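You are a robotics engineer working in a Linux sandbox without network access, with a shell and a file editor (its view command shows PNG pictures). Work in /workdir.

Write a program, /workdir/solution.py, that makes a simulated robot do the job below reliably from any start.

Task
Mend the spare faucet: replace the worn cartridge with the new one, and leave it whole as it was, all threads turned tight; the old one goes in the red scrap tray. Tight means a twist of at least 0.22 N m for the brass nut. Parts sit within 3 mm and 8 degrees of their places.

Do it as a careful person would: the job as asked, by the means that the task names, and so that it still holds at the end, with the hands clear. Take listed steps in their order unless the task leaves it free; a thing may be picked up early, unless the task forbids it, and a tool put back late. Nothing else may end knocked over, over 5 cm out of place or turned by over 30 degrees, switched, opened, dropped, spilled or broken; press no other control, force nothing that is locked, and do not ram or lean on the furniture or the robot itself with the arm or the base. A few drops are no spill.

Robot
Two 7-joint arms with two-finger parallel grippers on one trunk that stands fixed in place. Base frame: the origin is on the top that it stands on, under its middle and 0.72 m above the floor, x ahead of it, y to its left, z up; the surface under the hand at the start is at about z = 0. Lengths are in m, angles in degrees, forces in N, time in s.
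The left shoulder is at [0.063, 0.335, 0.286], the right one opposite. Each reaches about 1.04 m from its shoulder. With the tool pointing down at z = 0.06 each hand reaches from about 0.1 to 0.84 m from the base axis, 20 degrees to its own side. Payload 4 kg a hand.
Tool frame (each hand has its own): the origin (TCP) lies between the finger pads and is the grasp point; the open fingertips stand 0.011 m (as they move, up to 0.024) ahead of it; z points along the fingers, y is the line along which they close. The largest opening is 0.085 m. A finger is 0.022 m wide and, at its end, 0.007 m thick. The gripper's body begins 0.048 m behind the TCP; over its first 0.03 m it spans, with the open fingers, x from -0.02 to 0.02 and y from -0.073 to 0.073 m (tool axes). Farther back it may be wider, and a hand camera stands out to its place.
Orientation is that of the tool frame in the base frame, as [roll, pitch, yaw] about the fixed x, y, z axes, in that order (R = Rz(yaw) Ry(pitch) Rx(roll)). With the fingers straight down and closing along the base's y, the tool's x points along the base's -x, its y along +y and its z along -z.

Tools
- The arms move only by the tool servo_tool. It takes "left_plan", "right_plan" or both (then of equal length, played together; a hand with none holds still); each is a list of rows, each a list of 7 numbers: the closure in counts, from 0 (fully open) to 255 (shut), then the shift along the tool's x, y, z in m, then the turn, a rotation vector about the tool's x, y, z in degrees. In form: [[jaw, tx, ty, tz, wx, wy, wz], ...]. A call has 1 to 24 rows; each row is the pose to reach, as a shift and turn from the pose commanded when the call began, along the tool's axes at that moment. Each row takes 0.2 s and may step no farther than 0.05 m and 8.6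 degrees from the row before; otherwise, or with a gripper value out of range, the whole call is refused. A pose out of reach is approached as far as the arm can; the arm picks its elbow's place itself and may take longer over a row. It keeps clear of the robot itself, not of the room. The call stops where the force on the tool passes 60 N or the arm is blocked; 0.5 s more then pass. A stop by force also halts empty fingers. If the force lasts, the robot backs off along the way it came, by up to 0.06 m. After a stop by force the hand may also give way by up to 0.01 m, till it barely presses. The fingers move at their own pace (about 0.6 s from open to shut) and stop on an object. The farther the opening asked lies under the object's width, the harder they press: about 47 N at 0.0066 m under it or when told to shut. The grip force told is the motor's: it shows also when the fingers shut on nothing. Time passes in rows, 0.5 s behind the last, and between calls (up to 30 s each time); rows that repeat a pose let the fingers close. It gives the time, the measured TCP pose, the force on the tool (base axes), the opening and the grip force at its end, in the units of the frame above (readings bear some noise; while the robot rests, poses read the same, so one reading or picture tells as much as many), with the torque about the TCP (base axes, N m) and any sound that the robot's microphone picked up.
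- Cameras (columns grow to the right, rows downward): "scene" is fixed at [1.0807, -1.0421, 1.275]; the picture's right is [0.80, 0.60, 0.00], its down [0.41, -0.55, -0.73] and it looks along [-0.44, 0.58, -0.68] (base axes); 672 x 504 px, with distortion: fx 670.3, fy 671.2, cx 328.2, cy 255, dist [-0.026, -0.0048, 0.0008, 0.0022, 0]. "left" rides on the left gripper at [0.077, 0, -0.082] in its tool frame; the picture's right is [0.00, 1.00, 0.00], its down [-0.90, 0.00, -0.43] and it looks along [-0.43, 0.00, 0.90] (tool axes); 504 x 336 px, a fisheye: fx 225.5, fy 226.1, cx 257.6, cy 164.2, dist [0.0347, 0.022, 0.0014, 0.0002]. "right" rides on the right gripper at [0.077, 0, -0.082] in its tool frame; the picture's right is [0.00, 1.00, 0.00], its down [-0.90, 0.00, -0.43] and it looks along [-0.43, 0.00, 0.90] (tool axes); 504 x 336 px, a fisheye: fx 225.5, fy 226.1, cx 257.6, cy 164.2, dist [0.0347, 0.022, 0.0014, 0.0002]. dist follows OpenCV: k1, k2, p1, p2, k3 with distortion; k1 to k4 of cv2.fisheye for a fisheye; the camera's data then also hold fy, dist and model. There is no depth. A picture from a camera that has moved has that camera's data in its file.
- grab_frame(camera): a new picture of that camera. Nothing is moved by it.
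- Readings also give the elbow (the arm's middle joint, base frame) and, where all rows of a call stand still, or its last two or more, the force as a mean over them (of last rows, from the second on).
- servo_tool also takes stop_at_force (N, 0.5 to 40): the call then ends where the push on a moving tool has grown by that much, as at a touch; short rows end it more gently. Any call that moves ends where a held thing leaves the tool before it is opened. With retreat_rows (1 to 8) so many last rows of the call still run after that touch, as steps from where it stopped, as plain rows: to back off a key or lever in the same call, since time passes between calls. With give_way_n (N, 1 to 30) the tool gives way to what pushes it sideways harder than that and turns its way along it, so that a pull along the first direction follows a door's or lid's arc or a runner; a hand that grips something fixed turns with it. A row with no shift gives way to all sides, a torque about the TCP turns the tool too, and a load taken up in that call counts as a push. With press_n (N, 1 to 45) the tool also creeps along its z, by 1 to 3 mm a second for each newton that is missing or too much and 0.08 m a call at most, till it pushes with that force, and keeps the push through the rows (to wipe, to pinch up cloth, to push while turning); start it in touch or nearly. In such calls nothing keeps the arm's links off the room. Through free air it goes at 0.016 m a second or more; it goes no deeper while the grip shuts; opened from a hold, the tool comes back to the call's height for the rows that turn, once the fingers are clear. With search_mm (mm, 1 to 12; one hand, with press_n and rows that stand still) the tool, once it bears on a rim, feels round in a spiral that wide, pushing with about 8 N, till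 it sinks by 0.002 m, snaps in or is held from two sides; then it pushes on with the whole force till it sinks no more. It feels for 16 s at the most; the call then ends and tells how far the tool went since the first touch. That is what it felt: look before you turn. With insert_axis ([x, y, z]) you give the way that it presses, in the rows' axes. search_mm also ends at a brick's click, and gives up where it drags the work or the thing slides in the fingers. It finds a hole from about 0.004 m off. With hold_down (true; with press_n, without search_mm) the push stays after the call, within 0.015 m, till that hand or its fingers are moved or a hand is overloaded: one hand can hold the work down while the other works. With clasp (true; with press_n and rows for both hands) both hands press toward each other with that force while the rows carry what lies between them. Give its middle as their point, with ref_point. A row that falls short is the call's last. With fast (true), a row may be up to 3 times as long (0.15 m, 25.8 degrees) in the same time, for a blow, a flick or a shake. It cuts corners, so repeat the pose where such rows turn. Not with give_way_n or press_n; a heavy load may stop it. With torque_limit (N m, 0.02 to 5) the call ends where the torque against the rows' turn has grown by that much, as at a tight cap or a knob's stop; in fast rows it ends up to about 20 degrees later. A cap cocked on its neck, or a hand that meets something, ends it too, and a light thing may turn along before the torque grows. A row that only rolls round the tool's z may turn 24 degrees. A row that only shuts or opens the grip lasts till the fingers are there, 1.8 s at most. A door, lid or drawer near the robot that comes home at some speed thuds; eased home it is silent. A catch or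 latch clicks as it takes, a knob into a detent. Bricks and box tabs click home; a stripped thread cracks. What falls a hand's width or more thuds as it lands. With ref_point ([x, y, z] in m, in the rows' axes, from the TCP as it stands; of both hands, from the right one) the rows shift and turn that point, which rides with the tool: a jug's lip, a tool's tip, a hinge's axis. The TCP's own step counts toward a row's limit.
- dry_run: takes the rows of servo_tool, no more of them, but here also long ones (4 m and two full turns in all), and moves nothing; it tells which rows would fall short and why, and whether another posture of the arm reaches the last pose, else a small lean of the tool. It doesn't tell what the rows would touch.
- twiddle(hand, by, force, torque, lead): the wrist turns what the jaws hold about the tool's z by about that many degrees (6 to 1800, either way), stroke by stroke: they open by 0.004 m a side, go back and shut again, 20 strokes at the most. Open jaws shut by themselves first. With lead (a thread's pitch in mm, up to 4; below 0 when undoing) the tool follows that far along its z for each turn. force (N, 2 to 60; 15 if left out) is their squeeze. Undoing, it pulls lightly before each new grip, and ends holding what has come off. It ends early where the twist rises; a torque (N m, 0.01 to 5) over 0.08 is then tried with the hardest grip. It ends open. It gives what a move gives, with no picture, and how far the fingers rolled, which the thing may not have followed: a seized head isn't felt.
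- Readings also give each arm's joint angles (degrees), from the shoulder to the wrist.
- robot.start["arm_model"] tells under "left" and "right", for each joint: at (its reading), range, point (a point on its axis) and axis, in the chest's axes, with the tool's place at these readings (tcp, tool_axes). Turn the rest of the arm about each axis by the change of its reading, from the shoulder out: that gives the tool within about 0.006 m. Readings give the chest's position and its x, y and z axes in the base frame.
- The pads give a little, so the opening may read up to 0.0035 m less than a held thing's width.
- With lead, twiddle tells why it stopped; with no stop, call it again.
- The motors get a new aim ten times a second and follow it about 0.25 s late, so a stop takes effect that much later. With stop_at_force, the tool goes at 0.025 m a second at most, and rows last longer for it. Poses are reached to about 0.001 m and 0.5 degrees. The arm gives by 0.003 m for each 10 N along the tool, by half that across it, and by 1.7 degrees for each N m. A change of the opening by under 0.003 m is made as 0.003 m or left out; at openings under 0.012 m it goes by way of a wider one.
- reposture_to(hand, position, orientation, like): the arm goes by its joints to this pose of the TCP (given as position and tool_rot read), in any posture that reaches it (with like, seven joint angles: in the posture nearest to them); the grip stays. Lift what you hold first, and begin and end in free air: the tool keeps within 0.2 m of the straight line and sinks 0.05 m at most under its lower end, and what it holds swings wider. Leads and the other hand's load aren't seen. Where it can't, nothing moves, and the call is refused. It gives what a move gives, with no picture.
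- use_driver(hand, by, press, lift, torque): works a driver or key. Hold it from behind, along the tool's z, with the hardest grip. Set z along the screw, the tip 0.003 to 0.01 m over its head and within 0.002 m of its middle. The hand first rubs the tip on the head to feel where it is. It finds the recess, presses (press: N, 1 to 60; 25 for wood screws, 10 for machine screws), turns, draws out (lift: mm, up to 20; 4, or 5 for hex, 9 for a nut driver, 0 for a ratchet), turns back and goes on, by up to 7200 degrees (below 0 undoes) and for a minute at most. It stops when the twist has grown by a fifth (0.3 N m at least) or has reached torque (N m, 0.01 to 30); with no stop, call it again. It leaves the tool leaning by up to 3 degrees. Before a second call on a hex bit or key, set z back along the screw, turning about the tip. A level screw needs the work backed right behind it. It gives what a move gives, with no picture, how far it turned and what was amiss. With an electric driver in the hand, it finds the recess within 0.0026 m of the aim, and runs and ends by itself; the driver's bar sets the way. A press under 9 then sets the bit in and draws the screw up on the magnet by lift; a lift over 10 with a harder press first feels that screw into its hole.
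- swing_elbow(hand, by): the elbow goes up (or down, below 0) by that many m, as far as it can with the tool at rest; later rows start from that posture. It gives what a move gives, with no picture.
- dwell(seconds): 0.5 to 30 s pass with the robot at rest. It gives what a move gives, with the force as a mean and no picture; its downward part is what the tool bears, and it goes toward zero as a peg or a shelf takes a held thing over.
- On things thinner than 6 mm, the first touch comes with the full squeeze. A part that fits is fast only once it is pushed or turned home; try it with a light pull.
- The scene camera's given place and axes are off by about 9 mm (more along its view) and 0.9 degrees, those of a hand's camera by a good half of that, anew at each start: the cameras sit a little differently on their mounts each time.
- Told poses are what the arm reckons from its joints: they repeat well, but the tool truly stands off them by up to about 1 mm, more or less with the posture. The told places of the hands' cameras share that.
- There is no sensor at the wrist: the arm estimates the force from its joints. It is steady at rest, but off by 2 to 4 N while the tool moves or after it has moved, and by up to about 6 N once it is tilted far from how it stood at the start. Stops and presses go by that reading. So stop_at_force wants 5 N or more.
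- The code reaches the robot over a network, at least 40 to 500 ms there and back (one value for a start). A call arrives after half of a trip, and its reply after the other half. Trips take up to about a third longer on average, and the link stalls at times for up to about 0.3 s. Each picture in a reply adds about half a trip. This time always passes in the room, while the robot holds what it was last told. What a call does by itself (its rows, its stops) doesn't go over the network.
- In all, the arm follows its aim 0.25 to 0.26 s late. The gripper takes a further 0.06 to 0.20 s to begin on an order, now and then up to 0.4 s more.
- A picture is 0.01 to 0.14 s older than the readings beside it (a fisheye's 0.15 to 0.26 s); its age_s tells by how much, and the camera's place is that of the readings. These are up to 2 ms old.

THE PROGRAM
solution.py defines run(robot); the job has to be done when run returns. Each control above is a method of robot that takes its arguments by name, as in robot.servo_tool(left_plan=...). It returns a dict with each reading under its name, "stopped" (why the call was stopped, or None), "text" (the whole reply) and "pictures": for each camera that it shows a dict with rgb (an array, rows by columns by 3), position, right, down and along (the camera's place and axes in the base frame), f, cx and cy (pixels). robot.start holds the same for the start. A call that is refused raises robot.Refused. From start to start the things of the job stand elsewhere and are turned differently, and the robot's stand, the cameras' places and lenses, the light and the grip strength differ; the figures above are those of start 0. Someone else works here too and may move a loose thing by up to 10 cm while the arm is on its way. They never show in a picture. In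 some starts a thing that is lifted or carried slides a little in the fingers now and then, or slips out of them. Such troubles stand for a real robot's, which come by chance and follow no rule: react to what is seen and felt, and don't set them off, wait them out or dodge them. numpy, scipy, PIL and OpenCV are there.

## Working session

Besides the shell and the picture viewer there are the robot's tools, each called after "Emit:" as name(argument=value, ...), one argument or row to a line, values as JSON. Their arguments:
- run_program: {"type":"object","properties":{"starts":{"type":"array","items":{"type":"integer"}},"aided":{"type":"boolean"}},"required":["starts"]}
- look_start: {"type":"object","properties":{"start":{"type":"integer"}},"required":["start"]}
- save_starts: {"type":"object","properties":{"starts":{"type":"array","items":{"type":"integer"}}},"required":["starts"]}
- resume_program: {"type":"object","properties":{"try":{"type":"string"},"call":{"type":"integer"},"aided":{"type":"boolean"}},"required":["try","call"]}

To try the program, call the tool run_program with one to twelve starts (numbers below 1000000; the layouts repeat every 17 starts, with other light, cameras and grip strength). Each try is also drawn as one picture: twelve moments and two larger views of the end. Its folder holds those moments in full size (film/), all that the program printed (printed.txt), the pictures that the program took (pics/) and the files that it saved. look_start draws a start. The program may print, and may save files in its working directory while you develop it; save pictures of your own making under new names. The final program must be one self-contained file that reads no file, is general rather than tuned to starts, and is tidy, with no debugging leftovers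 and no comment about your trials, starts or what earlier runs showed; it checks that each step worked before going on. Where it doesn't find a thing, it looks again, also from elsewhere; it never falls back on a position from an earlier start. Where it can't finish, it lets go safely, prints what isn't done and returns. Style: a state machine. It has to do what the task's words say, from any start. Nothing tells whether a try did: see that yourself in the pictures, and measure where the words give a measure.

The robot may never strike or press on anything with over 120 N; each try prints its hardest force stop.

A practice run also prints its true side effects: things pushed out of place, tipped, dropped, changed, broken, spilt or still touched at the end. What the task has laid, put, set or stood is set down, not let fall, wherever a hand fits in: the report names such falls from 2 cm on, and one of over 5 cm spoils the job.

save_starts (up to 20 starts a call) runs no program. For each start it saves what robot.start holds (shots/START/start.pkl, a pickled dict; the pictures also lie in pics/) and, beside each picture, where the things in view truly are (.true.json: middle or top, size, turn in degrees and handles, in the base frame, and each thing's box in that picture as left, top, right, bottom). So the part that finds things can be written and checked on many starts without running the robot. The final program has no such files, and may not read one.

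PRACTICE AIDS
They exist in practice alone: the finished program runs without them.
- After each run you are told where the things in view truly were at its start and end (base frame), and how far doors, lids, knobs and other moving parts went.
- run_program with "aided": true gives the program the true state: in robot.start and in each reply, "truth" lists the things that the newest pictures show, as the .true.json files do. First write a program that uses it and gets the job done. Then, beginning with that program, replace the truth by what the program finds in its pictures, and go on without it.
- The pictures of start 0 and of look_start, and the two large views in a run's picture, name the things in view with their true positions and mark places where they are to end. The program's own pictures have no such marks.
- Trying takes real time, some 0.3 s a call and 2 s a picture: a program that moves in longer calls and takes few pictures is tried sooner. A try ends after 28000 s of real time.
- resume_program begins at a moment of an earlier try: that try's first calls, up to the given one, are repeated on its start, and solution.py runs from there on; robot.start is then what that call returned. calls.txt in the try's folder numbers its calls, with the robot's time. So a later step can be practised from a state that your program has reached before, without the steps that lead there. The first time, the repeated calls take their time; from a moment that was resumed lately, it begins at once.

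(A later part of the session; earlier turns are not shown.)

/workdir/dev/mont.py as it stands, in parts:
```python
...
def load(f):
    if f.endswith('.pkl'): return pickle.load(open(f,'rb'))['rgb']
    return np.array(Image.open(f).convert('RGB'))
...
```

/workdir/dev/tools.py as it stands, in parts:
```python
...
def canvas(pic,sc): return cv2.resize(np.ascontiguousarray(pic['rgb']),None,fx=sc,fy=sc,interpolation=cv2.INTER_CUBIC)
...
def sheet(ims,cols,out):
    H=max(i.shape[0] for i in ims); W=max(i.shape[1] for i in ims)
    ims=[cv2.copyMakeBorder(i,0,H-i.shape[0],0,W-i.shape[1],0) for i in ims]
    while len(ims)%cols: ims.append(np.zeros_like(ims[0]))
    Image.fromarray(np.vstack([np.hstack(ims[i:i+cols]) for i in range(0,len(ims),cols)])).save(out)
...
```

```bash
cd /workdir && cat dev/src/50_arm.py dev/src/60_room.py
```

```text
# ---------------------------------------------------------------- the arms

UPPER_ARM, FOREARM, HAND = 0.4208, 0.3143, 0.3095
JOINT_SIGNS = {"left": np.array([-1, 1, 1, 1, 1, 1, 1]), "right": np.array([1, 1, -1, 1, -1, 1, -1])}
JOINT_MARGIN = np.array([6, 6, 6, 2.5, 6, 3, 8])
STRAIGHTEST_ELBOW = 12.0
FLANGE = np.diag([-1.0, -1.0, 1.0])
WIDEST = 0.085
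MOST_ROWS = 24


def about_z(angle):
    c, s = np.cos(np.radians(angle)), np.sin(np.radians(angle))
    return np.array([[c, -s, 0], [s, c, 0], [0, 0, 1]])


def about_y(angle):
    c, s = np.cos(np.radians(angle)), np.sin(np.radians(angle))
    return np.array([[c, 0, s], [0, 1, 0], [-s, 0, c]])


def beads(start, end, radius, count):
    """Spheres (x, y, z, radius) along a line."""
    return np.c_[np.linspace(start, end, count), np.full(count, radius)]


def moved_spheres(T, spheres):
    return np.c_[apply(T, spheres[:, :3]), spheres[:, 3]]


def fingertip_reach(opening):
    return 0.0225 - 0.0115 * (opening / WIDEST) ** 3


def hand_spheres(opening):
    """Spheres that cover the hand and its camera, in the tool frame."""
    half, tip = opening / 2, fingertip_reach(opening)
    spheres = [(0, 0, -0.07, 0.03), (0, 0, -0.11, 0.042), (-0.045, 0, -0.092, 0.026),
               (0.084, 0, -0.09, 0.02), (0.055, 0, -0.107, 0.014)]
    spheres += [(0, 0, z, 0.046) for z in (-0.15, -0.19, -0.23, -0.27)]
    for side in (1, -1):
        spheres += [(0, side * (half + 0.002), tip - 0.011, 0.012), (0, side * (half + 0.004), tip - 0.03, 0.014),
                    (0, side * (half + 0.012), tip - 0.048, 0.019), (0, side * (0.036 + half / 2), -0.068, 0.021),
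                    (0.062, side * 0.026, -0.152, 0.024)]
    return np.array(spheres)


class Link:
    """Calls the robot and keeps its latest readings."""

    def __init__(self, robot):
        self.robot = robot
        self.reading = dict(robot.start)

    def call(self, tool, **arguments):
        try:
            reply = getattr(self.robot, tool)(**arguments)
        except self.robot.Refused as refusal:
            raise Refusal(f"{tool} was refused: {refusal}") from None
        self.reading.update(reply)
        return reply


class Arm:
    """Readings, kinematics and calls of one arm."""

    def __init__(self, link, side):
        self.link, self.side = link, side
        model = link.reading["arm_model"][side]
        self.shoulder = np.array([*model["point"][0][:2], model["point"][1][2]]) + link.reading["chest position"]
        self.outward = np.sign(self.shoulder[1])
        self.lowest = np.array(model["range"])[:, 0] + JOINT_MARGIN
        self.highest = np.array(model["range"])[:, 1] - JOINT_MARGIN
        self.lowest[3] = STRAIGHTEST_ELBOW
        self.opening = WIDEST
        self.load = np.empty((0, 4))
        self.mount = np.eye(4)

    def read(self, name):
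        return self.link.reading[f"{self.side}_{name}"]

    @property
    def pose(self):
        T = frame(self.read("position"))
        T[:3, :3] = Rotation.from_euler("xyz", self.read("tool_rot"), degrees=True).as_matrix()
        return T

    @property
    def height(self):
        return self.read("position")[2]

    @property
    def width(self):
        return self.read("grip_width")

    @property
    def joints(self):
        return np.array(self.read("joint angles")) * JOINT_SIGNS[self.side]

    def forward(self, joints):
        """The elbow, the wrist and the tool pose at these joint angles."""
        upper = about_z(joints[0]) @ about_y(joints[1])
        fore = upper @ about_z(joints[2]) @ about_y(joints[3])
        hand = fore @ about_z(joints[4]) @ about_y(joints[5]) @ about_z(joints[6])
        elbow = self.shoulder + UPPER_ARM * upper[:, 2]
        wrist = elbow + FOREARM * fore[:, 2]
        tool = np.eye(4)
        tool[:3, :3], tool[:3, 3] = hand @ FLANGE, wrist + HAND * hand[:, 2]
        return elbow, wrist, tool

    def posture(self, tool):
        """Joint angles that reach a pose with the elbow at its highest, or None."""
        reach = tool[:3, 3] - HAND * tool[:3, 2] - self.shoulder
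        length = np.linalg.norm(reach)
        cosine = (length ** 2 - UPPER_ARM ** 2 - FOREARM ** 2) / (2 * UPPER_ARM * FOREARM)
        if abs(cosine) > 1:
            return None
        bend = np.arccos(cosine)
        pitch = np.arccos(reach[2] / length) - np.arctan2(FOREARM * np.sin(bend), UPPER_ARM + FOREARM * cosine)
        M = (about_z(heading(reach)) @ about_y(np.degrees(pitch + bend))).T @ tool[:3, :3] @ FLANGE
        joints = np.degrees([np.radians(heading(reach)), pitch, 0, bend, np.arctan2(M[1, 2], M[0, 2]),
                             np.arccos(np.clip(M[2, 2], -1, 1)), np.arctan2(M[2, 1], -M[2, 0])])
        return joints if np.all(joints >= self.lowest) and np.all(joints <= self.highest) else None

    def within_reach(self, pose):
        """The pose, shifted toward the shoulder or away from it as far as the arm needs; None if that is no help."""
        away = pose[:3, 3] - self.shoulder
        way = direction(heading(away)) * np.sign(0.42 - np.hypot(*away[:2]))
        shifted = (frame(way * distance) @ pose for distance in np.arange(0, 0.2, 0.01))
        return next((T for T in shifted if self.posture(T) is not None), None)

    def spheres(self, joints, opening=None, load=None):
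        """Spheres that cover the arm beyond its shoulder, the hand and the load."""
        elbow, wrist, tool = self.forward(joints)
        hand = np.r_[hand_spheres(self.opening if opening is None else opening), self.load if load is None else load]
        return np.r_[beads(self.shoulder, elbow, 0.058, 8)[3:], [[*elbow, 0.07]], beads(elbow, wrist, 0.05, 7)[1:],
                     [[*wrist, 0.06]], moved_spheres(tool, hand)]

    def reposture(self, pose):
        """Go to a pose with all joints turning evenly, ending with the elbow up."""
        angles = Rotation.from_matrix(pose[:3, :3]).as_euler("xyz", degrees=True)
        like = self.posture(pose) * JOINT_SIGNS[self.side]
        self.unhindered(self.link.call("reposture_to", hand=self.side, position=pose[:3, 3].tolist(),
                                       orientation=angles.tolist(), like=like.tolist()))

    def unhindered(self, reply):
        if reply["stopped"]:
            raise Trouble(f"the {self.side} arm was stopped: {reply['stopped']}")

    def servo(self, rows, **options):
        """Play rows of (opening, pose in the frame of the tool as it stands)."""
        self.opening = rows[-1][0]
        plan = [[round(255 * (1 - opening / WIDEST)), *map(float, T[:3, 3]), *map(float, turn_of(T))]
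                for opening, T in rows]
        return self.link.call("servo_tool", **{f"{self.side}_plan": plan}, **options)

    def glide(self, goal, step=0.025):
        """Go to a pose near by on a straight line, beginning and ending softly."""
        way = inverse(self.pose) @ goal
        count = max(np.linalg.norm(way[:3, 3]) / step, np.linalg.norm(turn_of(way)) / 8.0, 1)
        speeds = np.convolve(np.ones(min(int(np.ceil(count)), MOST_ROWS - 3)), (0.35, 0.35, 0.2, 0.1))
        shares = np.cumsum(speeds) / speeds.sum()
        self.unhindered(self.servo([(self.opening, frame(way[:3, 3] * s, turn_of(way) * s)) for s in shares]))

    def settle(self, goal):
        """Go to a pose near by and take out what is left over."""
        for _ in range(4):
            miss = inverse(self.pose) @ goal
            if np.linalg.norm(miss[:3, 3]) < 0.0007 and np.linalg.norm(turn_of(miss)) < 0.45:
                return
            self.glide(goal, 0.01)

    def set_jaws(self, opening):
        self.servo([(opening, np.eye(4))] * 2)

    def lift(self, height, step=0.003, **options):
        """Move straight up (down below 0) from the pose last commanded."""
        count = int(np.clip(np.ceil(abs(height) / step), 1, MOST_ROWS))
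        way = self.pose[2, :3] * height
        return self.servo([(self.opening, frame(way * (i + 1) / count)) for i in range(count)], **options)

    def roll(self, angle, step=12.0, advance=0.0, **options):
        """Turn about the fingers' axis; a positive angle screws in."""
        count = int(np.ceil(abs(angle) / step))
        shares = np.arange(1, count + 1) / count
        return self.servo([(self.opening, frame((0, 0, advance * s), (0, 0, angle * s))) for s in shares], **options)


# ---------------------------------------------------------------- routes

CLEARANCE = 0.02
LEAST_CLEARANCE = 0.004
JOINT_SWEEP = np.array([0.5, 0.5, 0.3, 0.4, 0.15, 0.25, 0.1])
TRAVEL_HEIGHTS = (0.22, 0.27, 0.32, 0.38, 0.45)


class Room:
    """What stands in the way of the arms, and routes around it."""

    def __init__(self, arms):
        self.arms = arms
        self.things = {}
        self.fixed = [block((0, 0, -0.5), (4, 4, 1)),
                      rod((0, 0, 0), (0, 0, 0.05), 0.05), block((-0.01, 0, 0.1), (0.15, 0.08, 0.04)),
                      rod((0, 0, 0.1), (-0.13, 0, 0.7), 0.025), rod((-0.13, 0, 0.7), (-0.11, 0, 0.88), 0.05)]
        self.fixed += [rod((*arm.shoulder[:2], 0), arm.shoulder, 0.058) for arm in arms]

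    def blocks(self, ignore=()):
        placed = [(pose @ T, half, radius) for name, pose in self.things.items() if name not in ignore
                  for T, half, radius in BULK[name]]
        return self.fixed + placed

    def other_spheres(self, arm):
        other, = [each for each in self.arms if each is not arm]
        return other.spheres(other.joints)

    def gaps(self, spheres, others, ignore=()):
        """For sets of spheres (sets, spheres, 4), the gap of each set to each obstacle."""
        centres, radii = spheres[..., :3], spheres[..., 3]
        columns = []
        for T, half, radius in self.blocks(ignore):
            beyond = np.abs((centres - T[:3, 3]) @ T[:3, :3]) - half
            distance = np.linalg.norm(np.maximum(beyond, 0), axis=-1) + np.minimum(beyond.max(axis=-1), 0)
            columns.append((distance - radius - radii).min(axis=1))
        apart = np.linalg.norm(centres[:, :, None] - others[:, :3], axis=-1) - radii[..., None] - others[:, 3]
        return np.c_[np.transpose(columns), apart.min(axis=(1, 2))]

    def gap_at(self, arm, pose, ignore=(), opening=None, load=None, others=None):
        """The smallest gap that the arm would have above the table at a pose; -1 where it is out of reach."""
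        joints = arm.posture(pose)
        if joints is None:
            return -1.0
        others = self.other_spheres(arm) if others is None else others
        return self.gaps(arm.spheres(joints, opening, load)[None], others, ignore)[0, 1:].min()

    def is_free(self, arm, postures, others, ignore=()):
        """Whether the arm keeps its distance from posture to posture, or at least that of the two ends."""
        path = np.concatenate([np.linspace(a, b, 2 + int(np.abs((b - a) * JOINT_SWEEP).max()))
                               for a, b in zip(postures, postures[1:])])
        gaps = self.gaps(np.array([arm.spheres(joints) for joints in path]), others, ignore)
        needed = np.minimum(CLEARANCE, np.minimum(gaps[0], np.maximum(gaps[-1], LEAST_CLEARANCE))) - 0.003
        return bool(np.all(gaps >= needed))

    def routes(self, arm, goal, ignore=(), start=None, others=None):
        """Free ways up, over and down to a goal, the most direct first; each is a list of poses to stop at."""
        others = self.other_spheres(arm) if others is None else others
        joints = arm.joints if start is None else arm.posture(start)
        if joints is None or arm.posture(goal) is None:
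            return
        for vias in self.detours(arm, arm.pose if start is None else start, goal):
            if all(T is not None for T in vias):
                stops = vias + [goal]
                if self.is_free(arm, [joints] + [arm.posture(T) for T in stops], others, ignore):
                    yield stops

    @staticmethod
    def detours(arm, start, goal):
        span = flat_distance(start[:3, 3], goal[:3, 3])
        if span < 0.06:
            yield []
        ways = product(TRAVEL_HEIGHTS, (None, 0.0, 0.1, -0.1, 0.2, -0.2) if span > 0.1 else (None,))
        for z, bow in sorted(ways, key=lambda way: way[0] + (0 if way[1] is None else 0.02 + abs(way[1]))):
            ends = [arm.within_reach(raised(T, z - T[2, 3])) if z > T[2, 3] + 0.01 else T for T in (start, goal)]
            if any(T is None for T in ends):
                continue
            rise, descent = [[] if end is T else [end] for end, T in zip(ends, (start, goal))]
            if bow is None:
                yield rise + descent
                continue
            middle = (place_of(ends[0]) + place_of(ends[1])) / 2
            middle += bow * direction(heading(goal[:3, 3] - start[:3, 3]) + 90)
            for like in ends:
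                yield rise + [arm.within_reach(frame(middle - place_of(like)) @ like)] + descent

    def travel(self, arm, goal, ignore=()):
        """Take the arm to a goal; where the robot turns a way down, try the next."""
        for attempt in range(4):
            stops = next(islice(self.routes(arm, goal, ignore), attempt, None), None)
            if stops is None:
                break
            try:
                for pose in stops:
                    arm.reposture(pose)
                return
            except Refusal:
                continue
        raise Trouble(f"the {arm.side} arm has no free way")
```

```bash
cd /workdir && cat dev/exp_job.py
```

```text
import pickle, time
class Rec(Link):
    def __init__(s,robot):
        super().__init__(robot); s.truth={}; s.recs=[]; s.note(robot.start); s.fresh={}
    def note(s,rep):
        s.fresh={t['name']:t for t in rep.get('truth') or []}
        s.truth.update(s.fresh)
    def call(s,tool,**a):
        rep=super().call(tool,**a); s.note(rep)
        if rep.get('heard') and rep['heard'] not in('pop','snap'): print('   heard',rep['heard'],'t',rep['time_s'])
        return rep
    def snap(s,c,tag):
        s.call('grab_frame',camera=c)
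        s.recs.append(dict(tag=tag,camera=c,picture=s.reading['pictures'][c],reading={k:v for k,v in s.reading.items() if k not in('pictures','truth','text')},truth=dict(s.truth),fresh=list(s.fresh)))
    def view(s,c,arms):
        pic=s.reading['pictures'][c]; v=View(pic,commonest_tint(pic['rgb']))
        for a in arms:
            S=a.spheres(a.joints)
            if a.side==c: S=hand_spheres(a.opening); S=moved_spheres(a.pose,S[(np.abs(S[:,0])<0.03)&(S[:,2]>-0.08)])
            v.hide(S)
        return v
TRUE={'faucet':('spare faucet body',(0,0.04)),'handle':('chrome handle',(0,0.0355)),'dome':('chrome dome',(0,0)),'nut':('brass nut',(0,0)),
      'new cartridge':('new cartridge',(-0.001,0)),'worn cartridge':('worn cartridge',(-0.001,0)),'leaflet':('faucet leaflet',(0,0)),
      'red tray':('red scrap tray',(0,0)),'white tray':('white spares tray',(0,0))}
HOVER=0.222
class Job:
    def __init__(s,robot):
        s.link=Rec(robot); s.arms=[Arm(s.link,x) for x in('left','right')]; s.room=Room(s.arms); s.things=s.room.things; s.holding=False
    def true(s,name):
        k,off=TRUE[name]; tr=s.link.truth
        if k not in tr:
            c=[n for n in tr if name.split()[0] in n and 'scrap' not in n]
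            if name=='red tray': t=tr['fct scrap']; return standing(*t['top'][:2],0,t['yaw'])
            if name=='white tray': return raised(s.true('new cartridge'),-0.004)
            if not c: raise Trouble('no truth for '+name+str(list(tr)))
            k=c[0]
        t=tr[k]
        if t.get('tilt',0)>5: print('   TILTED',t)
        return standing(*t['centre'][:2],t['foot_top_z'][0],t['yaw'])@frame((*off,0))
    def look(s,name,tag=''):
        s.link.snap(s.w.side,tag or name); T=s.true(name); old=s.things.get(name)
        moved=0 if old is None else flat_distance(old[:3,3],T[:3,3])
        if moved>0.004: print('   MOVED',name,'%.3f'%moved,'turn %.0f'%wrap(yaw_of(T)-yaw_of(old)),'t',s.link.reading['time_s'])
        s.things[name]=T
        if name=='faucet': s.restack()
        return moved
    def restack(s):
        for p in(HANDLE,DOME,NUT,WORN,NEW):
            if p.name in s.mounted: s.things[p.name]=raised(s.things['faucet'],p.seat)
    def say(s,tag):
        w=s.w; print('%s z %.4f F %s w %.4f'%(tag,w.height,np.round(w.read('wrist_force'),0),w.width),(s.link.reading['stopped'] or '')[22:70])
    def survey(s):
        V=[]
        for arm in s.arms:
            for az in (90,0,-90):
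                arm.reposture(pointing_down((0.47,arm.shoulder[1],0.43),az*arm.outward)); s.link.snap(arm.side,'survey'); V.append(s.link.view(arm.side,s.arms))
        s.link.snap('scene','survey'); V.append(s.link.view('scene',s.arms)); s.free=Mosaic(V,(-0.25,-0.9),(1.1,0.9),0.01).free_spots(0.05)
        for a in s.arms: s.rest(a)
        for n in('faucet','handle','new cartridge','leaflet','red tray','white tray'): s.things[n]=s.true(n)
        s.restack(); F=s.things['faucet']; far=np.array([[0,0,5,0.01]])
        def merit(a):
            s.w=a; s.h,=[x for x in s.arms if x is not a]
            if not any(a.posture(pointing_down(raised(F,HOVER)[:3,3],az)) is not None for az in(0,120,240)): return -9
            hp=s.hold_poses()
            try: G=s.choose(NEW,s.things['new cartridge'],raised(F,0.088))
            except Trouble: return -5
            return (hp[0][0] if hp else -1)-0.0005*np.degrees(np.arccos(min(1,-G[2,2])))-0.1*max(0,flat_distance(a.shoulder,F[:3,3])-0.5)
        s.w=max(s.arms,key=merit); s.h,=[a for a in s.arms if a is not s.w]; print('worker',s.w.side)
    def rest(s,o): s.room.travel(o,pointing_down(o.shoulder+0.4*direction(30*o.outward)+(0,0,0.17),-35*o.outward))
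    def study(s,name,z,rels):
        w=s.w
        for rel in rels:
            P=s.things[name]
            T=w.within_reach(pointing_down(P[:3,3]*(1,1,0)+(0,0,z),heading(P[:3,3]-w.shoulder)+rel))
            if T is None or s.room.gap_at(w,T)<0.01 or next(s.room.routes(w,T),None) is None: print('  skip look',name,rel); continue
            s.room.travel(w,T); s.look(name,'study '+name)
    def hold_poses(s):
        F=s.things['faucet']; w,h=s.w,s.h; base=heading(F[:3,3]-w.shoulder)
        js=[w.posture(pointing_down(F[:3,3]+(0,0,0.155),base+a)) for a in range(-150,151,50)]
        others=np.concatenate([w.spheres(j,0.052) for j in js if j is not None]); out=[]
        for a,tilt in product(range(-105,106,15),(54,48,60)):
            az=yaw_of(F)+90+a; T=pointing_down(F[:3,3]+0.036*direction(az)+(0,0,BOARD_TOP),az,tilt*direction(az+90))@frame((-0.011,0,-fingertip_reach(WIDEST)))
            entry=raised(T,0.03)@frame((0,0,-0.09))
            g=min(s.room.gap_at(h,X,s.stack(),others=others) for X in(T,entry))
            if g>0.005: out.append((min(g,0.02)-0.0005*abs(tilt-54)-0.00005*abs(a),T,entry,a,tilt,g))
        return sorted(out,key=lambda o:-o[0])
    def hold(s):
        h=s.h
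        for _ in range(3):
            for _,T,entry,a,tilt,g in s.hold_poses():
                if next(s.room.routes(h,entry),None): break
            else: raise Trouble('no hold')
            s.room.travel(h,entry)
            if s.look('faucet','prehold')<0.004: break
        h.glide(raised(T,0.03)); h.glide(raised(T,0.008)); r=h.lift(-0.02,stop_at_force=8); z=h.height
        h.servo([(h.opening,np.eye(4))]*10,press_n=38,insert_axis=(-h.pose[2,:3]).tolist(),hold_down=True)
        print('hold a %d tilt %d gap %.3f touch %.4f -> %.4f F'%(a,tilt,g,z,h.height),np.round(h.read('wrist_force'))); s.holding=True; s.entry=entry
    def unhold(s):
        s.h.lift(0.035,0.005); s.h.glide(s.entry); s.holding=False; s.rest(s.h)
    def stack(s): return ('faucet',*s.mounted)
    def at(s,part,T):
        return s.stack() if T[2,3]>0.05 else (part.name,'white tray' if part is NEW else 'red tray' if part is WORN else '')
    def above(s,part,T,G):
        P=T@G
        return raised(P,HOVER-P[2,3]) if T[2,3]>0.05 else raised(P,0.07)
    def ease(s,part,T,G,alone=False):
        w=s.w; load=moved_spheres(inverse(G),np.array(part.spheres))
        poses=(T@G,s.above(part,T,G)); gap=min(s.room.gap_at(w,P,s.at(part,T),part.width+0.025,load,np.array([[0,0,5,0.01]]) if alone else None) for P in poses)
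        if gap<0.004: return -1
        js=np.array([w.posture(P) for P in poses])
        return min(gap,0.02)+0.0002*min(25,(w.highest-js)[:,6].min(),(js-w.lowest)[:,6].min())+0.0005*min(10,(js-w.lowest)[:,3].min())
    def choose(s,part,*places):
        def score(G):
            e=[s.ease(part,T,G) for T in places]
            return -1 if min(e)<0 else np.mean(e)-0.0003*np.degrees(np.arccos(min(1,-G[2,2])))+(0.003*G[0,0] if part is NEW else 0)+0.01
        G=max(part.grasps(),key=score)
        if score(G)<0: raise Trouble('no grasp for '+part.name)
        return G
    def grip(s,part,P):
        w=s.w; w.set_jaws(part.width+0.025)
        w.glide(raised(P,0.04)); w.settle(raised(P,0.04)); r=w.lift(P[2,3]-w.height,0.005,stop_at_force=10)
        if r['stopped']: s.say('  descent stopped')
        w.settle(P); w.set_jaws(0)
        if abs(w.width-part.width)>0.003: raise Trouble('missed %s width %.4f'%(part.name,w.width))
    def carried(s,part,G,tag):
        w=s.w; s.link.snap(w.side,'held %s %s'%(part.name,tag)); T=s.true(part.name); d=inverse(G)@inverse(T)@w.pose
        off=(inverse(w.pose)@T)[:3,3]-inverse(G)[:3,3]
        if np.abs(off).max()>0.0025 or abs(w.width-part.width)>0.003: print('   SLID',part.name,tag,(off*1000).round(1),'w',w.width,'t',s.link.reading['time_s'],part.name in ' '.join(s.link.fresh))
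        if abs(w.width-part.width)>0.003: s.link.snap('scene','lost'); print([t for n,t in s.link.truth.items() if part.name.split()[0] in n]); raise Trouble('lost '+part.name)
    def spot(s,part,G):
        w=s.w; F=s.things['faucet']; th=s.things
        out=[(flat_distance(F[:3,3],p)+0.5*abs(flat_distance(w.shoulder,p)-0.42),*p[:2]) for p in s.free[::3] if 0.27<flat_distance(w.shoulder,p)<0.66]
        others=s.room.other_spheres(w)
        for _,x,y in sorted(out):
            for dy in(0,45,-45,90,-90):
                T=standing(x,y,0,yaw_of(w.pose@inverse(G))+heading(np.array([x,y,0])-w.shoulder)-heading(F[:3,3]-w.shoulder)+dy)
                sp=moved_spheres(T,np.array(part.spheres))
                if s.room.gaps(sp[None],others)[0,1:].min()<0.04 or any(np.linalg.norm(s.free[:,:2]-c[:2],axis=1).min()>0.03 for c in sp): continue
                if s.ease(part,T,G)>0.02 and next(s.room.routes(w,s.above(part,T,G)),None): return T
        raise Trouble('no spot')
    def set_down(s,part,T,G):
        w=s.w; s.room.travel(w,s.above(part,T,G),s.at(part,T)[1:]); s.carried(part,G,'before set'); P=T@G
        w.glide(raised(P,0.012)); w.lift(-0.02,0.002,stop_at_force=6); dz=w.height-P[2,3]
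        w.set_jaws(part.width+0.025); w.load=w.load[:0]; s.things[part.name]=T
        w.glide(s.above(part,T,G)); w.set_jaws(WIDEST); s.look(part.name,'parked '+part.name)
        if abs(dz)>0.002: print('  set',part.name,'dz %.4f'%dz)
    def approach(s,part,choose):
        w=s.w; name='faucet' if part.name in s.mounted else part.name
        for _ in range(4):
            T=raised(s.things['faucet'],part.seat) if name=='faucet' else s.things[name]
            G=choose(T); s.room.travel(w,s.above(part,T,G),s.at(part,T)[1:] if name!='faucet' else ())
            if s.look(name,'pre '+part.name)<0.004: break
        return (raised(s.things['faucet'],part.seat) if name=='faucet' else s.things[name]),G
    def pull(s,part,G):
        w=s.w; z=w.height; log=[]
        for n in range(6,46,2):
            r=w.servo([(w.opening,np.eye(4))]*5,press_n=n,insert_axis=(w.pose[2,:3]).tolist()); log.append('%d:%.1f/%.0f'%(n,(w.height-z)*1000,w.read('wrist_force')[2]))
            if r['stopped'] or w.height-z>0.012: break
        print('pull',part.name,*log[-2:],r.get('heard'),(r['stopped'] or '')[25:55])
        if r['stopped']:
            r=w.servo([(0,frame(w.pose[2,:3]*0.03))]); s.say('  tug %s'%r.get('heard'))
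            if w.height-z<0.012: raise Trouble('stuck')
        s.up(part,G)
    def up(s,part,G):
        w=s.w; w.lift(HOVER-w.height,0.005); s.mounted.discard(part.name); s.things.pop(part.name,None)
        w.load=moved_spheres(inverse(G),np.array(part.spheres)); s.carried(part,G,'lifted')
    def stroke_azimuth(s,F,flats):
        w=s.w
        def score(a):
            Ps=[pointing_down(F[:3,3]+(0,0,0.158),a+d) for d in range(0,121,30)]
            js=[w.posture(P) for P in Ps]
            if any(j is None for j in js) or np.abs(np.diff(np.array(js)[:,6])).max()>60: return -1
            return min(0.03,min(s.room.gap_at(w,P,s.stack(),0.055) for P in Ps))-0.00005*abs(js[2][6])+0.02
        return max((flats+60*k for k in range(6)),key=score)
    def take_off(s,part):
        w=s.w
        T,G=s.approach(part,lambda T:s.choose(part,T,*([raised(s.things['red tray'],0.004)] if False else [])))
        s.grip(part,T@G); s.pull(part,G); return G
    def unscrew(s):
        w=s.w; F=s.things['faucet']; a=s.stroke_azimuth(F,yaw_of(F))
        T,G=s.approach(NUT,lambda T:pointing_down((0,0,NUT.grip),a-yaw_of(F))); P=T@G; s.grip(NUT,P); log=[]
        for k in range(14):
            r=w.roll(-120,advance=-0.0005,torque_limit=1.0)
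            if r['stopped']: s.say('  stroke stopped')
            z=w.height; w.lift(0.004,0.002); log.append('%.1f/%.0f'%((w.height-z)*1000,w.read('wrist_force')[2]))
            if w.height-z>0.003: break
            w.lift(-0.004); w.set_jaws(0.052); w.roll(120); w.settle(raised(P,0.0005*(k+1))); w.set_jaws(0)
            if abs(w.width-NUT.width)>0.002: s.say('  odd width')
        print('unscrew',k+1,' '.join(log[-4:])); s.up(NUT,G); return G
    def pick(s,part,choose):
        w=s.w; T,G=s.approach(part,choose); s.grip(part,T@G); w.glide(s.above(part,T,G)); s.things.pop(part.name)
        w.load=moved_spheres(inverse(G),np.array(part.spheres)); s.carried(part,G,'picked'); return G
    def bring(s,part,G,yaw=0):
        w=s.w
        for _ in range(3):
            T=s.things['faucet']@standing(0,0,part.seat,yaw); s.room.travel(w,s.above(part,T,G))
            if s.look('faucet','fit '+part.name)<0.004: break
        s.carried(part,G,'over'); T=s.things['faucet']@standing(0,0,part.seat,yaw); w.settle(s.above(part,T,G)); return T@G
    def press(s,n,rows=10):
        w=s.w; return w.servo([(w.opening,np.eye(4))]*rows,press_n=n,insert_axis=(-w.pose[2,:3]).tolist())
    def let_go(s,part):
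        w=s.w
        for _ in range(3):
            f=w.read('wrist_force')[2]
            if f<4: break
            w.lift(f*0.0003)
        w.set_jaws(part.width+0.02); w.load=w.load[:0]; w.lift(HOVER-w.height,0.02); w.set_jaws(WIDEST); s.mounted.add(part.name); s.look('faucet','fitted '+part.name)
        T=s.true(part.name); d=inverse(s.things['faucet'])@T
        if np.abs(d[:3,3]-(0,0,part.seat)).max()>0.0016: print('  home',part.name,(d[:3,3]*1000-(0,0,part.seat*1000)).round(1),'yaw %.0f'%yaw_of(d))
    def push_on(s,part,force):
        w=s.w; G=s.pick(part,lambda T:s.choose(part,T,raised(s.things['faucet'],part.seat)))
        P=s.bring(part,G); w.lift(P[2,3]-w.height-0.004,0.003,stop_at_force=8); log=['touch %.1f'%((w.height-P[2,3])*1000)]
        for n in force:
            r=s.press(n); log.append('%.1f/%.0f%s'%((w.height-P[2,3])*1000,w.read('wrist_force')[2],r.get('heard') or ''))
        print('fit',part.name,'lean %.0f az %.0f'%(np.degrees(np.arccos(min(1,-G[2,2]))),yaw_of(G)),*log); s.let_go(part)
    def screw_on(s):
        w=s.w; G=s.pick(NUT,lambda T:s.choose(NUT,T)); a=s.stroke_azimuth(s.things['faucet'],yaw_of(s.things['faucet']))
        P=s.bring(NUT,G,a+120-yaw_of(s.things['faucet'])-yaw_of(G)); w.lift(P[2,3]-w.height-0.002,0.003,stop_at_force=7); log=['touch %.1f'%((w.height-P[2,3])*1000)]
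        for k in range(14):
            r=w.roll(120,advance=0.0005,torque_limit=0.55,**({'press_n':6} if k==0 else {})); log.append('%.1f'%((w.height-P[2,3])*1000))
            if r['stopped']: break
            z=w.height; w.set_jaws(0.052); w.roll(-120); w.settle(raised(P,z-P[2,3])); w.set_jaws(0)
        print('screw',k,log[0],log[-1],'az %.0f'%wrap(yaw_of(P)-yaw_of(w.pose)),'M',w.read('moment')); s.let_go(NUT)
    def run(s):
        s.mounted={'handle','dome','nut','worn cartridge'}; w=None
        s.survey(); s.study('faucet',0.25,(-135,-45,135,45)); s.hold()
        for part in(HANDLE,DOME):
            G=s.take_off(part); s.set_down(part,s.spot(part,G),G)
        G=s.unscrew(); s.set_down(NUT,s.spot(NUT,G),G)
        def trays(G): return [s.things['red tray']@standing(0,0,0.004,a) for a in range(0,360,30)]
        def worn(T):
            for G in sorted(WORN.grasps(),key=lambda G:np.degrees(np.arccos(min(1,-G[2,2])))*0.002-s.ease(WORN,T,G)):
                if s.ease(WORN,T,G)>0 and any(s.ease(WORN,X,G,True)>0 for X in trays(G)): return G
            raise Trouble('no worn grasp')
        T,G=s.approach(WORN,worn); s.grip(WORN,T@G); s.pull(WORN,G); s.unhold()
        s.set_down(WORN,max(trays(G),key=lambda X:s.ease(WORN,X,G)),G)
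        s.study('new cartridge',0.15,(60,-60))
        s.push_on(NEW,(20,28,35)); s.screw_on(); s.push_on(DOME,(15,25,35)); s.push_on(HANDLE,(15,25))
        w=s.w; w.set_jaws(0); w.lift(0.2-w.height,0.003,stop_at_force=8); z=w.height; r=s.press(40); print('handle press %.4f -> %.4f'%(z,w.height),r.get('heard')); w.lift(0.03,0.005); w.set_jaws(WIDEST)
        s.things['handle']=raised(s.things['faucet'],0.156); s.study('faucet',0.25,(45,)); s.rest(w); print('DONE t',s.link.reading['time_s'])
def run(robot):
    job=Job(robot)
    try: job.run()
    except Trouble as t: print('TROUBLE',t)
    finally: pickle.dump(job.link.recs,open('recs.pkl','wb'))
```

```bash
cd /workdir && cat dev/lay.py dev/vw.py dev/tools.py dev/mont.py dev/build.sh; ls runs; python3 -c "
import pickle
R=pickle.load(open('runs/032_start138/recs.pkl','rb'))
for i,r in enumerate(R): print(i,r['tag'],r['camera'],r['fresh'])
import pprint; pprint.pprint(R[8]['truth'])
"
```

```text
import sys,glob,pickle,os
sys.path.insert(0,'/workdir/dev')
def source():
    g={}
    src=''.join(open(f).read() for f in sorted(glob.glob('/workdir/dev/src/*.py')))
    open('/tmp/src_all.py','w').write(src)
    import types
    m=types.ModuleType('src_all'); sys.modules['src_all']=m
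    exec(compile(src,'/tmp/src_all.py','exec'),m.__dict__); return m.__dict__
globals().update({k:v for k,v in source().items() if not k.startswith('__')})
def things_from(tr):
    th={}
    t=tr['faucet leaflet']; th['leaflet']=standing(*t['centre'][:2],0,t['yaw'])
    t=tr['new cartridge']; th['new cartridge']=C=standing(*t['centre'][:2],t['foot_top_z'][0],t['yaw'])
    t=tr['spare faucet body']; th['faucet']=F=standing(*t['centre'][:2],0,t['yaw'])@frame((0,0.04,0)); th['handle']=raised(F,0.156)
    t=tr.get('white spares tray'); th['white tray']=standing(*t['centre'][:2],0,t['yaw']) if t else raised(C,-0.004)
    t=tr['fct scrap']; th['red tray']=standing(*t['top'][:2],0,t['yaw'])
    return th
def layouts():
    f='/workdir/dev/layouts.pkl'
    if not os.path.exists(f):
        out={}
        for d in sorted(glob.glob('/workdir/runs/02[35]_start1*')):
            r=pickle.load(open(d+'/recs.pkl','rb')); out[int(d.split('start')[1])%17]=(r[-1]['truth'],r[0]['reading'])
        pickle.dump(out,open(f,'wb'))
    return dict(sorted(pickle.load(open(f,'rb')).items()))
class FakeRobot:
    def __init__(s,start): s.start=start
def setup(n):
    tr,rd=layouts()[n]; link=Link(FakeRobot(rd)); arms=[Arm(link,s) for s in('left','right')]; room=Room(arms); room.things=things_from(tr)
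    return link,arms,room
def put(arm,T):
    arm.link.reading[arm.side+'_joint angles']=arm.posture(T)*JOINT_SIGNS[arm.side]
    arm.link.reading[arm.side+'_position']=T[:3,3].copy(); arm.link.reading[arm.side+'_tool_rot']=Rotation.from_matrix(T[:3,:3]).as_euler('xyz',degrees=True)
import sys; sys.path.insert(0,'/workdir/dev')
from tools import *
from lay import *
def views(path,tags,cams=None):
    out=[]; R=pickle.load(open(path,'rb')); cast={c:np.median([commonest_tint(r['picture']['rgb']) for r in R if r['camera']==c and r['tag']=='survey'],axis=0) for c in('left','right','scene')}
    for r in R:
        if any(r['tag'].startswith(t) for t in tags):
            v=View(r['picture'],cast[r['camera']]); link=Link(FakeRobot({**layouts()[0][1],**r['reading']})); 
            for s in('left','right'):
                a=Arm(link,s); a.opening=min(WIDEST,a.width); S=a.spheres(a.joints)
                if s==r['camera']:
                    S=moved_spheres(a.pose,hand_spheres(a.opening)); S=S[(apply(inverse(a.pose),S[:,:3])[:,0]<0.03)&(apply(inverse(a.pose),S[:,:3])[:,2]>-0.08)&(apply(inverse(a.pose),S[:,:3])[:,0]>-0.03)]
                v.hide(S)
            v.rec=r; out.append(v)
    return out
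if __name__=='__main__':
    ims=[]
    for p in sys.argv[1:]:
        for v in views(f'/workdir/runs/{p}/recs.pkl',('survey',))[3:7:]:
            m=v.maps; c=m['grey'][...,None]*(150,150,150)+m['wood'][...,None]*(0,160,0)+m['red'][...,None]*(255,0,0)+m['blue'][...,None]*(0,0,255)+m['brass'][...,None]*(255,255,0)
            c=c*(0.3+0.7*v.clear[...,None])
            ims+=[cv2.resize(np.vstack([(v.rgb*150).clip(0,255),c.clip(0,255)]).astype(np.uint8),(400,540))]
    sheet(ims,4,'/tmp/a.png')
import pickle,glob,json,numpy as np,cv2
from PIL import Image
from scipy.spatial.transform import Rotation
def cam(pic):
    T=np.eye(4); T[:3,:3]=np.c_[pic['right'],pic['down'],pic['along']]; T[:3,3]=pic['position']; return T
def proj(pic,P,T=None):
    T=cam(pic) if T is None else T
    c=(np.asarray(P,float)-T[:3,3])@T[:3,:3]; k=pic['dist']
    if pic['model']=='fisheye':
        r=np.hypot(c[...,0],c[...,1])+1e-12; th=np.arctan2(r,c[...,2]); t2=th*th
        s=th*(1+t2*(k[0]+t2*(k[1]+t2*(k[2]+t2*k[3]))))/r; x,y=c[...,0]*s,c[...,1]*s
    else:
        x,y=c[...,0]/c[...,2],c[...,1]/c[...,2]; r2=x*x+y*y; s=1+r2*(k[0]+r2*k[1])
        x,y=x*s+2*k[2]*x*y+k[3]*(r2+2*x*x),y*s+k[2]*(r2+2*y*y)+2*k[3]*x*y
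    return np.stack([pic['f']*x+pic['cx'],pic['fy']*y+pic['cy']],-1)
def canvas(pic,sc): return cv2.resize(np.ascontiguousarray(pic['rgb']),None,fx=sc,fy=sc,interpolation=cv2.INTER_CUBIC)
def px(uv,sc): return tuple(int(round((a+0.5)*sc-0.5)) for a in uv)
def spheres(im,pic,S,sc,col=(0,255,0)):
    for s in S:
        d=s[:3]-pic['position']; 
        if d@pic['along']<0.02: continue
        a=np.cross(d,[0.1,0.2,1]); a/=np.linalg.norm(a); b=np.cross(d,a); b/=np.linalg.norm(b)
        t=np.linspace(0,2*np.pi,24)[:,None]
        uv=proj(pic,s[:3]+s[3]*(np.cos(t)*a+np.sin(t)*b))
        cv2.polylines(im,[np.array([px(u,sc) for u in uv])],True,col,1)
def lines(im,pic,P,sc,col=(0,255,0)):
    P=np.array(P,float); Q=np.concatenate([np.linspace(a,b,12) for a,b in zip(P[:-1],P[1:])])
    cv2.polylines(im,[np.array([px(u,sc) for u in proj(pic,Q)])],False,col,1)
def sheet(ims,cols,out):
    H=max(i.shape[0] for i in ims); W=max(i.shape[1] for i in ims)
    ims=[cv2.copyMakeBorder(i,0,H-i.shape[0],0,W-i.shape[1],0) for i in ims]
    while len(ims)%cols: ims.append(np.zeros_like(ims[0]))
    Image.fromarray(np.vstack([np.hstack(ims[i:i+cols]) for i in range(0,len(ims),cols)])).save(out)
def shot(s):
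    d=pickle.load(open(f'/workdir/shots/{s}/start.pkl','rb')); tr={}
    for f in glob.glob(f'/workdir/shots/{s}/pics/*.true.json'):
        j=json.load(open(f))
        for t in (j if isinstance(j,list) else j['things']): tr[t['name']]=t
    return d,tr
import sys, pickle, numpy as np, cv2
from PIL import Image
def load(f):
    if f.endswith('.pkl'): return pickle.load(open(f,'rb'))['rgb']
    return np.array(Image.open(f).convert('RGB'))
out=sys.argv[1]; cols=int(sys.argv[2]); sc=float(sys.argv[3]); fs=sys.argv[4:]
crop=None
if ',' in fs[0]: crop=[int(x) for x in fs[0].split(',')]; fs=fs[1:]
ims=[]
for f in fs:
    im=load(f)
    if crop: im=im[crop[1]:crop[3],crop[0]:crop[2]]
    im=cv2.resize(im,None,fx=sc,fy=sc,interpolation=cv2.INTER_CUBIC)
    cv2.putText(im,'/'.join(f.split('/')[-3:])[-38:],(3,12),0,0.42,(255,255,0),1)
    ims.append(im)
H=max(i.shape[0] for i in ims); W=max(i.shape[1] for i in ims)
ims=[cv2.copyMakeBorder(i,0,H-i.shape[0],0,W-i.shape[1],0) for i in ims]
while len(ims)%cols: ims.append(np.zeros_like(ims[0]))
Image.fromarray(np.vstack([np.hstack(ims[i:i+cols]) for i in range(0,len(ims),cols)])).save(out)
#!/bin/bash
# usage: dev/build.sh [extra files]   -> solution.py
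cd /workdir; cat dev/src/*.py "$@" > solution.py; python3 -m py_compile solution.py
002_start0
003_start0
004_start0
005_start0
006_start0
007_start0
008_start0
009_start0
010_start0
011_start0
012_start0
013_start0
014_start0
015_start0
016_start0
017_start0
018_start0
020_start3
021_start3
023_start100
023_start101
023_start102
023_start103
023_start104
023_start105
023_start106
023_start107
023_start108
024_start3
025_start109
025_start110
025_start111
025_start112
025_start113
025_start114
025_start115
025_start116
026_start119
027_start119
028_start119
028_start120
028_start123
029_start119
029_start120
029_start123
030_start119
031_start119
032_start136
032_start138
032_start139
032_start141
032_start142
032_start143
032_start144
032_start145
0 survey left ['spare faucet body', 'new cartridge', 'chrome dome', 'chrome handle', 'fct scrap', 'faucet leaflet']
1 survey left ['spare faucet body', 'new cartridge', 'chrome dome', 'chrome handle', 'fct scrap', 'faucet leaflet']
2 survey left ['spare faucet body', 'new cartridge', 'chrome dome', 'chrome handle', 'fct scrap', 'faucet leaflet']
3 survey right ['spare faucet body', 'new cartridge', 'chrome dome', 'chrome handle', 'fct scrap', 'faucet leaflet']
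4 survey right ['spare faucet body', 'new cartridge', 'chrome dome', 'chrome handle', 'fct scrap', 'faucet leaflet']
5 survey right ['spare faucet body', 'new cartridge', 'chrome dome', 'chrome handle', 'fct scrap', 'faucet leaflet']
6 survey scene ['spare faucet body', 'new cartridge', 'chrome dome', 'chrome handle', 'fct scrap', 'faucet leaflet']
7 study faucet right ['spare faucet body', 'new cartridge', 'chrome dome', 'chrome handle', 'fct scrap', 'red scrap tray', 'faucet leaflet']
8 study faucet right ['spare faucet body', 'new cartridge', 'chrome dome', 'chrome handle', 'fct scrap', 'red scrap tray', 'faucet leaflet']
9 study faucet right ['spare faucet body', 'new cartridge', 'chrome dome', 'chrome handle', 'fct scrap', 'red scrap tray', 'faucet leaflet']
10 study faucet right ['spare faucet body', 'new cartridge', 'chrome dome', 'chrome handle', 'fct scrap', 'red scrap tray', 'faucet leaflet']
11 prehold right ['spare faucet body', 'new cartridge', 'chrome dome', 'chrome handle', 'fct scrap', 'red scrap tray', 'faucet leaflet', 'white spares tray']
12 pre handle right ['spare faucet body', 'new cartridge', 'chrome dome', 'chrome handle', 'fct scrap', 'red scrap tray', 'faucet leaflet', 'white spares tray']
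13 held handle lifted right ['spare faucet body', 'new cartridge', 'chrome dome', 'chrome handle', 'fct scrap', 'red scrap tray', 'faucet leaflet', 'white spares tray']
14 held handle before set right ['spare faucet body', 'new cartridge', 'chrome dome', 'chrome handle', 'fct scrap', 'red scrap tray', 'faucet leaflet', 'white spares tray']
15 parked handle right ['spare faucet body', 'new cartridge', 'chrome dome', 'chrome handle', 'fct scrap', 'red scrap tray', 'faucet leaflet', 'white spares tray']
16 pre dome right ['spare faucet body', 'new cartridge', 'brass nut', 'chrome dome', 'chrome handle', 'worn cartridge', 'fct scrap', 'red scrap tray', 'faucet leaflet', 'white spares tray']
17 held dome lifted right ['spare faucet body', 'new cartridge', 'brass nut', 'chrome dome', 'chrome handle', 'worn cartridge', 'fct scrap', 'red scrap tray', 'faucet leaflet', 'white spares tray']
18 held dome before set right ['spare faucet body', 'new cartridge', 'brass nut', 'chrome dome', 'chrome handle', 'fct scrap', 'red scrap tray', 'faucet leaflet', 'white spares tray']
19 parked dome right ['spare faucet body', 'new cartridge', 'brass nut', 'chrome dome', 'chrome handle', 'fct scrap', 'red scrap tray', 'faucet leaflet', 'white spares tray']
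20 pre nut right ['spare faucet body', 'new cartridge', 'brass nut', 'chrome dome', 'chrome handle', 'worn cartridge', 'fct scrap', 'red scrap tray', 'faucet leaflet', 'white spares tray']
21 held nut lifted right ['spare faucet body', 'new cartridge', 'brass nut', 'chrome dome', 'chrome handle', 'worn cartridge', 'fct scrap', 'red scrap tray', 'faucet leaflet', 'white spares tray']
22 held nut before set right ['spare faucet body', 'new cartridge', 'brass nut', 'chrome dome', 'chrome handle', 'fct scrap', 'red scrap tray', 'faucet leaflet', 'white spares tray']
23 parked nut right ['spare faucet body', 'new cartridge', 'brass nut', 'chrome dome', 'chrome handle', 'fct scrap', 'red scrap tray', 'faucet leaflet', 'white spares tray']
24 pre worn cartridge right ['spare faucet body', 'new cartridge', 'chrome dome', 'chrome handle', 'worn cartridge', 'fct scrap', 'red scrap tray', 'faucet leaflet', 'white spares tray']
25 held worn cartridge lifted right ['spare faucet body', 'new cartridge', 'brass nut', 'chrome dome', 'chrome handle', 'worn cartridge', 'fct scrap', 'red scrap tray', 'faucet leaflet', 'white spares tray']
26 held worn cartridge before set right ['spare faucet body', 'new cartridge', 'brass nut', 'chrome dome', 'chrome handle', 'worn cartridge', 'fct scrap', 'red scrap tray', 'white spares tray', 'faucet leaflet']
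27 parked worn cartridge right ['spare faucet body', 'new cartridge', 'brass nut', 'chrome dome', 'chrome handle', 'worn cartridge', 'fct scrap', 'red scrap tray', 'white spares tray', 'faucet leaflet']
28 study new cartridge right ['spare faucet body', 'new cartridge', 'chrome dome', 'chrome handle', 'worn cartridge', 'fct scrap', 'white spares tray', 'red scrap tray', 'faucet leaflet']
29 pre new cartridge right ['spare faucet body', 'new cartridge', 'chrome dome', 'chrome handle', 'worn cartridge', 'fct scrap', 'white spares tray', 'red scrap tray', 'faucet leaflet']
30 held new cartridge picked right ['spare faucet body', 'new cartridge', 'chrome dome', 'chrome handle', 'worn cartridge', 'fct scrap', 'white spares tray', 'red scrap tray', 'faucet leaflet']
31 fit new cartridge right ['spare faucet body', 'new cartridge', 'brass nut', 'chrome dome', 'chrome handle', 'worn cartridge', 'fct scrap', 'red scrap tray', 'faucet leaflet', 'white spares tray']
32 held new cartridge over right ['spare faucet body', 'new cartridge', 'brass nut', 'chrome dome', 'chrome handle', 'worn cartridge', 'fct scrap', 'red scrap tray', 'faucet leaflet', 'white spares tray']
33 fitted new cartridge right ['spare faucet body', 'new cartridge', 'brass nut', 'chrome dome', 'chrome handle', 'worn cartridge', 'fct scrap', 'red scrap tray', 'faucet leaflet', 'white spares tray']
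34 pre nut right ['spare faucet body', 'new cartridge', 'brass nut', 'chrome dome', 'chrome handle', 'fct scrap', 'faucet leaflet']
35 held nut picked right ['spare faucet body', 'new cartridge', 'brass nut', 'chrome dome', 'chrome handle', 'fct scrap', 'faucet leaflet']
36 fit nut right ['spare faucet body', 'new cartridge', 'brass nut', 'chrome dome', 'chrome handle', 'worn cartridge', 'fct scrap', 'red scrap tray', 'faucet leaflet', 'white spares tray']
37 held nut over right ['spare faucet body', 'new cartridge', 'brass nut', 'chrome dome', 'chrome handle', 'worn cartridge', 'fct scrap', 'red scrap tray', 'faucet leaflet', 'white spares tray']
38 fitted nut right ['spare faucet body', 'new cartridge', 'brass nut', 'chrome dome', 'chrome handle', 'worn cartridge', 'fct scrap', 'red scrap tray', 'faucet leaflet', 'white spares tray']
39 pre dome right ['spare faucet body', 'new cartridge', 'chrome dome', 'chrome handle', 'worn cartridge', 'fct scrap', 'faucet leaflet', 'red scrap tray']
40 held dome picked right ['spare faucet body', 'new cartridge', 'brass nut', 'chrome dome', 'chrome handle', 'worn cartridge', 'fct scrap', 'faucet leaflet', 'red scrap tray']
41 fit dome right ['spare faucet body', 'new cartridge', 'brass nut', 'chrome dome', 'chrome handle', 'worn cartridge', 'fct scrap', 'red scrap tray', 'faucet leaflet', 'white spares tray']
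42 held dome over right ['spare faucet body', 'new cartridge', 'brass nut', 'chrome dome', 'chrome handle', 'worn cartridge', 'fct scrap', 'red scrap tray', 'faucet leaflet', 'white spares tray']
43 fitted dome right ['spare faucet body', 'new cartridge', 'brass nut', 'chrome dome', 'chrome handle', 'worn cartridge', 'fct scrap', 'red scrap tray', 'faucet leaflet', 'white spares tray']
44 pre handle right ['spare faucet body', 'new cartridge', 'chrome dome', 'chrome handle', 'fct scrap', 'faucet leaflet', 'red scrap tray']
45 held handle picked right ['spare faucet body', 'new cartridge', 'chrome dome', 'chrome handle', 'fct scrap', 'faucet leaflet', 'red scrap tray']
46 fit handle right ['spare faucet body', 'new cartridge', 'chrome dome', 'chrome handle', 'worn cartridge', 'fct scrap', 'red scrap tray', 'faucet leaflet', 'white spares tray']
47 held handle over right ['spare faucet body', 'new cartridge', 'chrome dome', 'chrome handle', 'worn cartridge', 'fct scrap', 'red scrap tray', 'faucet leaflet', 'white spares tray']
48 fitted handle right ['spare faucet body', 'new cartridge', 'chrome dome', 'chrome handle', 'worn cartridge', 'fct scrap', 'red scrap tray', 'faucet leaflet', 'white spares tray']
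49 study faucet right ['spare faucet body', 'new cartridge', 'chrome dome', 'chrome handle', 'worn cartridge', 'fct scrap', 'red scrap tray', 'faucet leaflet']
{'chrome dome': {'centre': [0.248, -0.153, 0.143],
                 'foot_top_z': [0.132, 0.155],
                 'name': 'chrome dome',
                 'size': [0.05, 0.05, 0.022],
                 'tilt': 0,
                 'yaw': -86.0},
 'chrome handle': {'centre': [0.212, -0.155, 0.173],
                   'foot_top_z': [0.156, 0.19],
                   'name': 'chrome handle',
                   'size': [0.042, 0.113, 0.035],
                   'tilt': 0,
                   'yaw': -86.0},
 'faucet leaflet': {'centre': [0.494, 0.084, 0.133],
                    'foot_top_z': [0.0, 0.265],
                    'name': 'faucet leaflet',
                    'size': [0.42, 0.193, 0.265],
                    'tilt': 0,
                    'yaw': -105.0},
 'fct scrap': {'name': 'fct scrap',
               'size': [0.144, 0.114],
               'top': [0.136, 0.059, 0.004],
               'yaw': -85.0},
 'new cartridge': {'centre': [0.171, 0.217, 0.045],
                   'foot_top_z': [0.004, 0.086],
                   'name': 'new cartridge',
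                   'size': [0.037, 0.035, 0.082],
                   'tilt': 0,
                   'yaw': -104.0},
 'red scrap tray': {'centre': [0.136, 0.059, 0.018],
                    'foot_top_z': [0.0, 0.035],
                    'name': 'red scrap tray',
                    'size': [0.15, 0.12, 0.035],
                    'tilt': 0,
                    'yaw': -85.0},
 'spare faucet body': {'centre': [0.208, -0.155, 0.066],
                       'foot_top_z': [0.0, 0.132],
                       'name': 'spare faucet body',
                       'size': [0.16, 0.2, 0.132],
                       'tilt': 0,
                       'yaw': -86.0}}
```

View /workdir/start0/pics/000_scene.png

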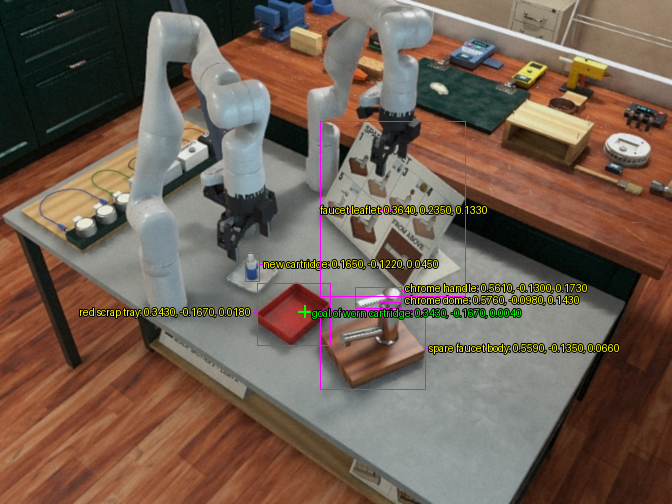

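```bash
cd /workdir && cat > /tmp/s.py <<'E'
import sys; sys.path.insert(0,'/workdir/dev')
from tools import *
R=pickle.load(open(f'/workdir/runs/{sys.argv[1]}/recs.pkl','rb'))
ims=[]
for i in map(int,sys.argv[2].split(',')):
    r=R[i]; im=canvas(r['picture'],float(sys.argv[4]) if len(sys.argv)>4 else 1); cv2.putText(im,f"{i} {r['tag']}",(3,12),0,0.45,(255,255,0),1); ims.append(im)
sheet(ims,int(sys.argv[3]),'/tmp/a.png')
E
python3 /tmp/s.py 032_start138 7,8,12,13,15,16,20,24,29,30,31,33 3
```

```text
(no output)
```

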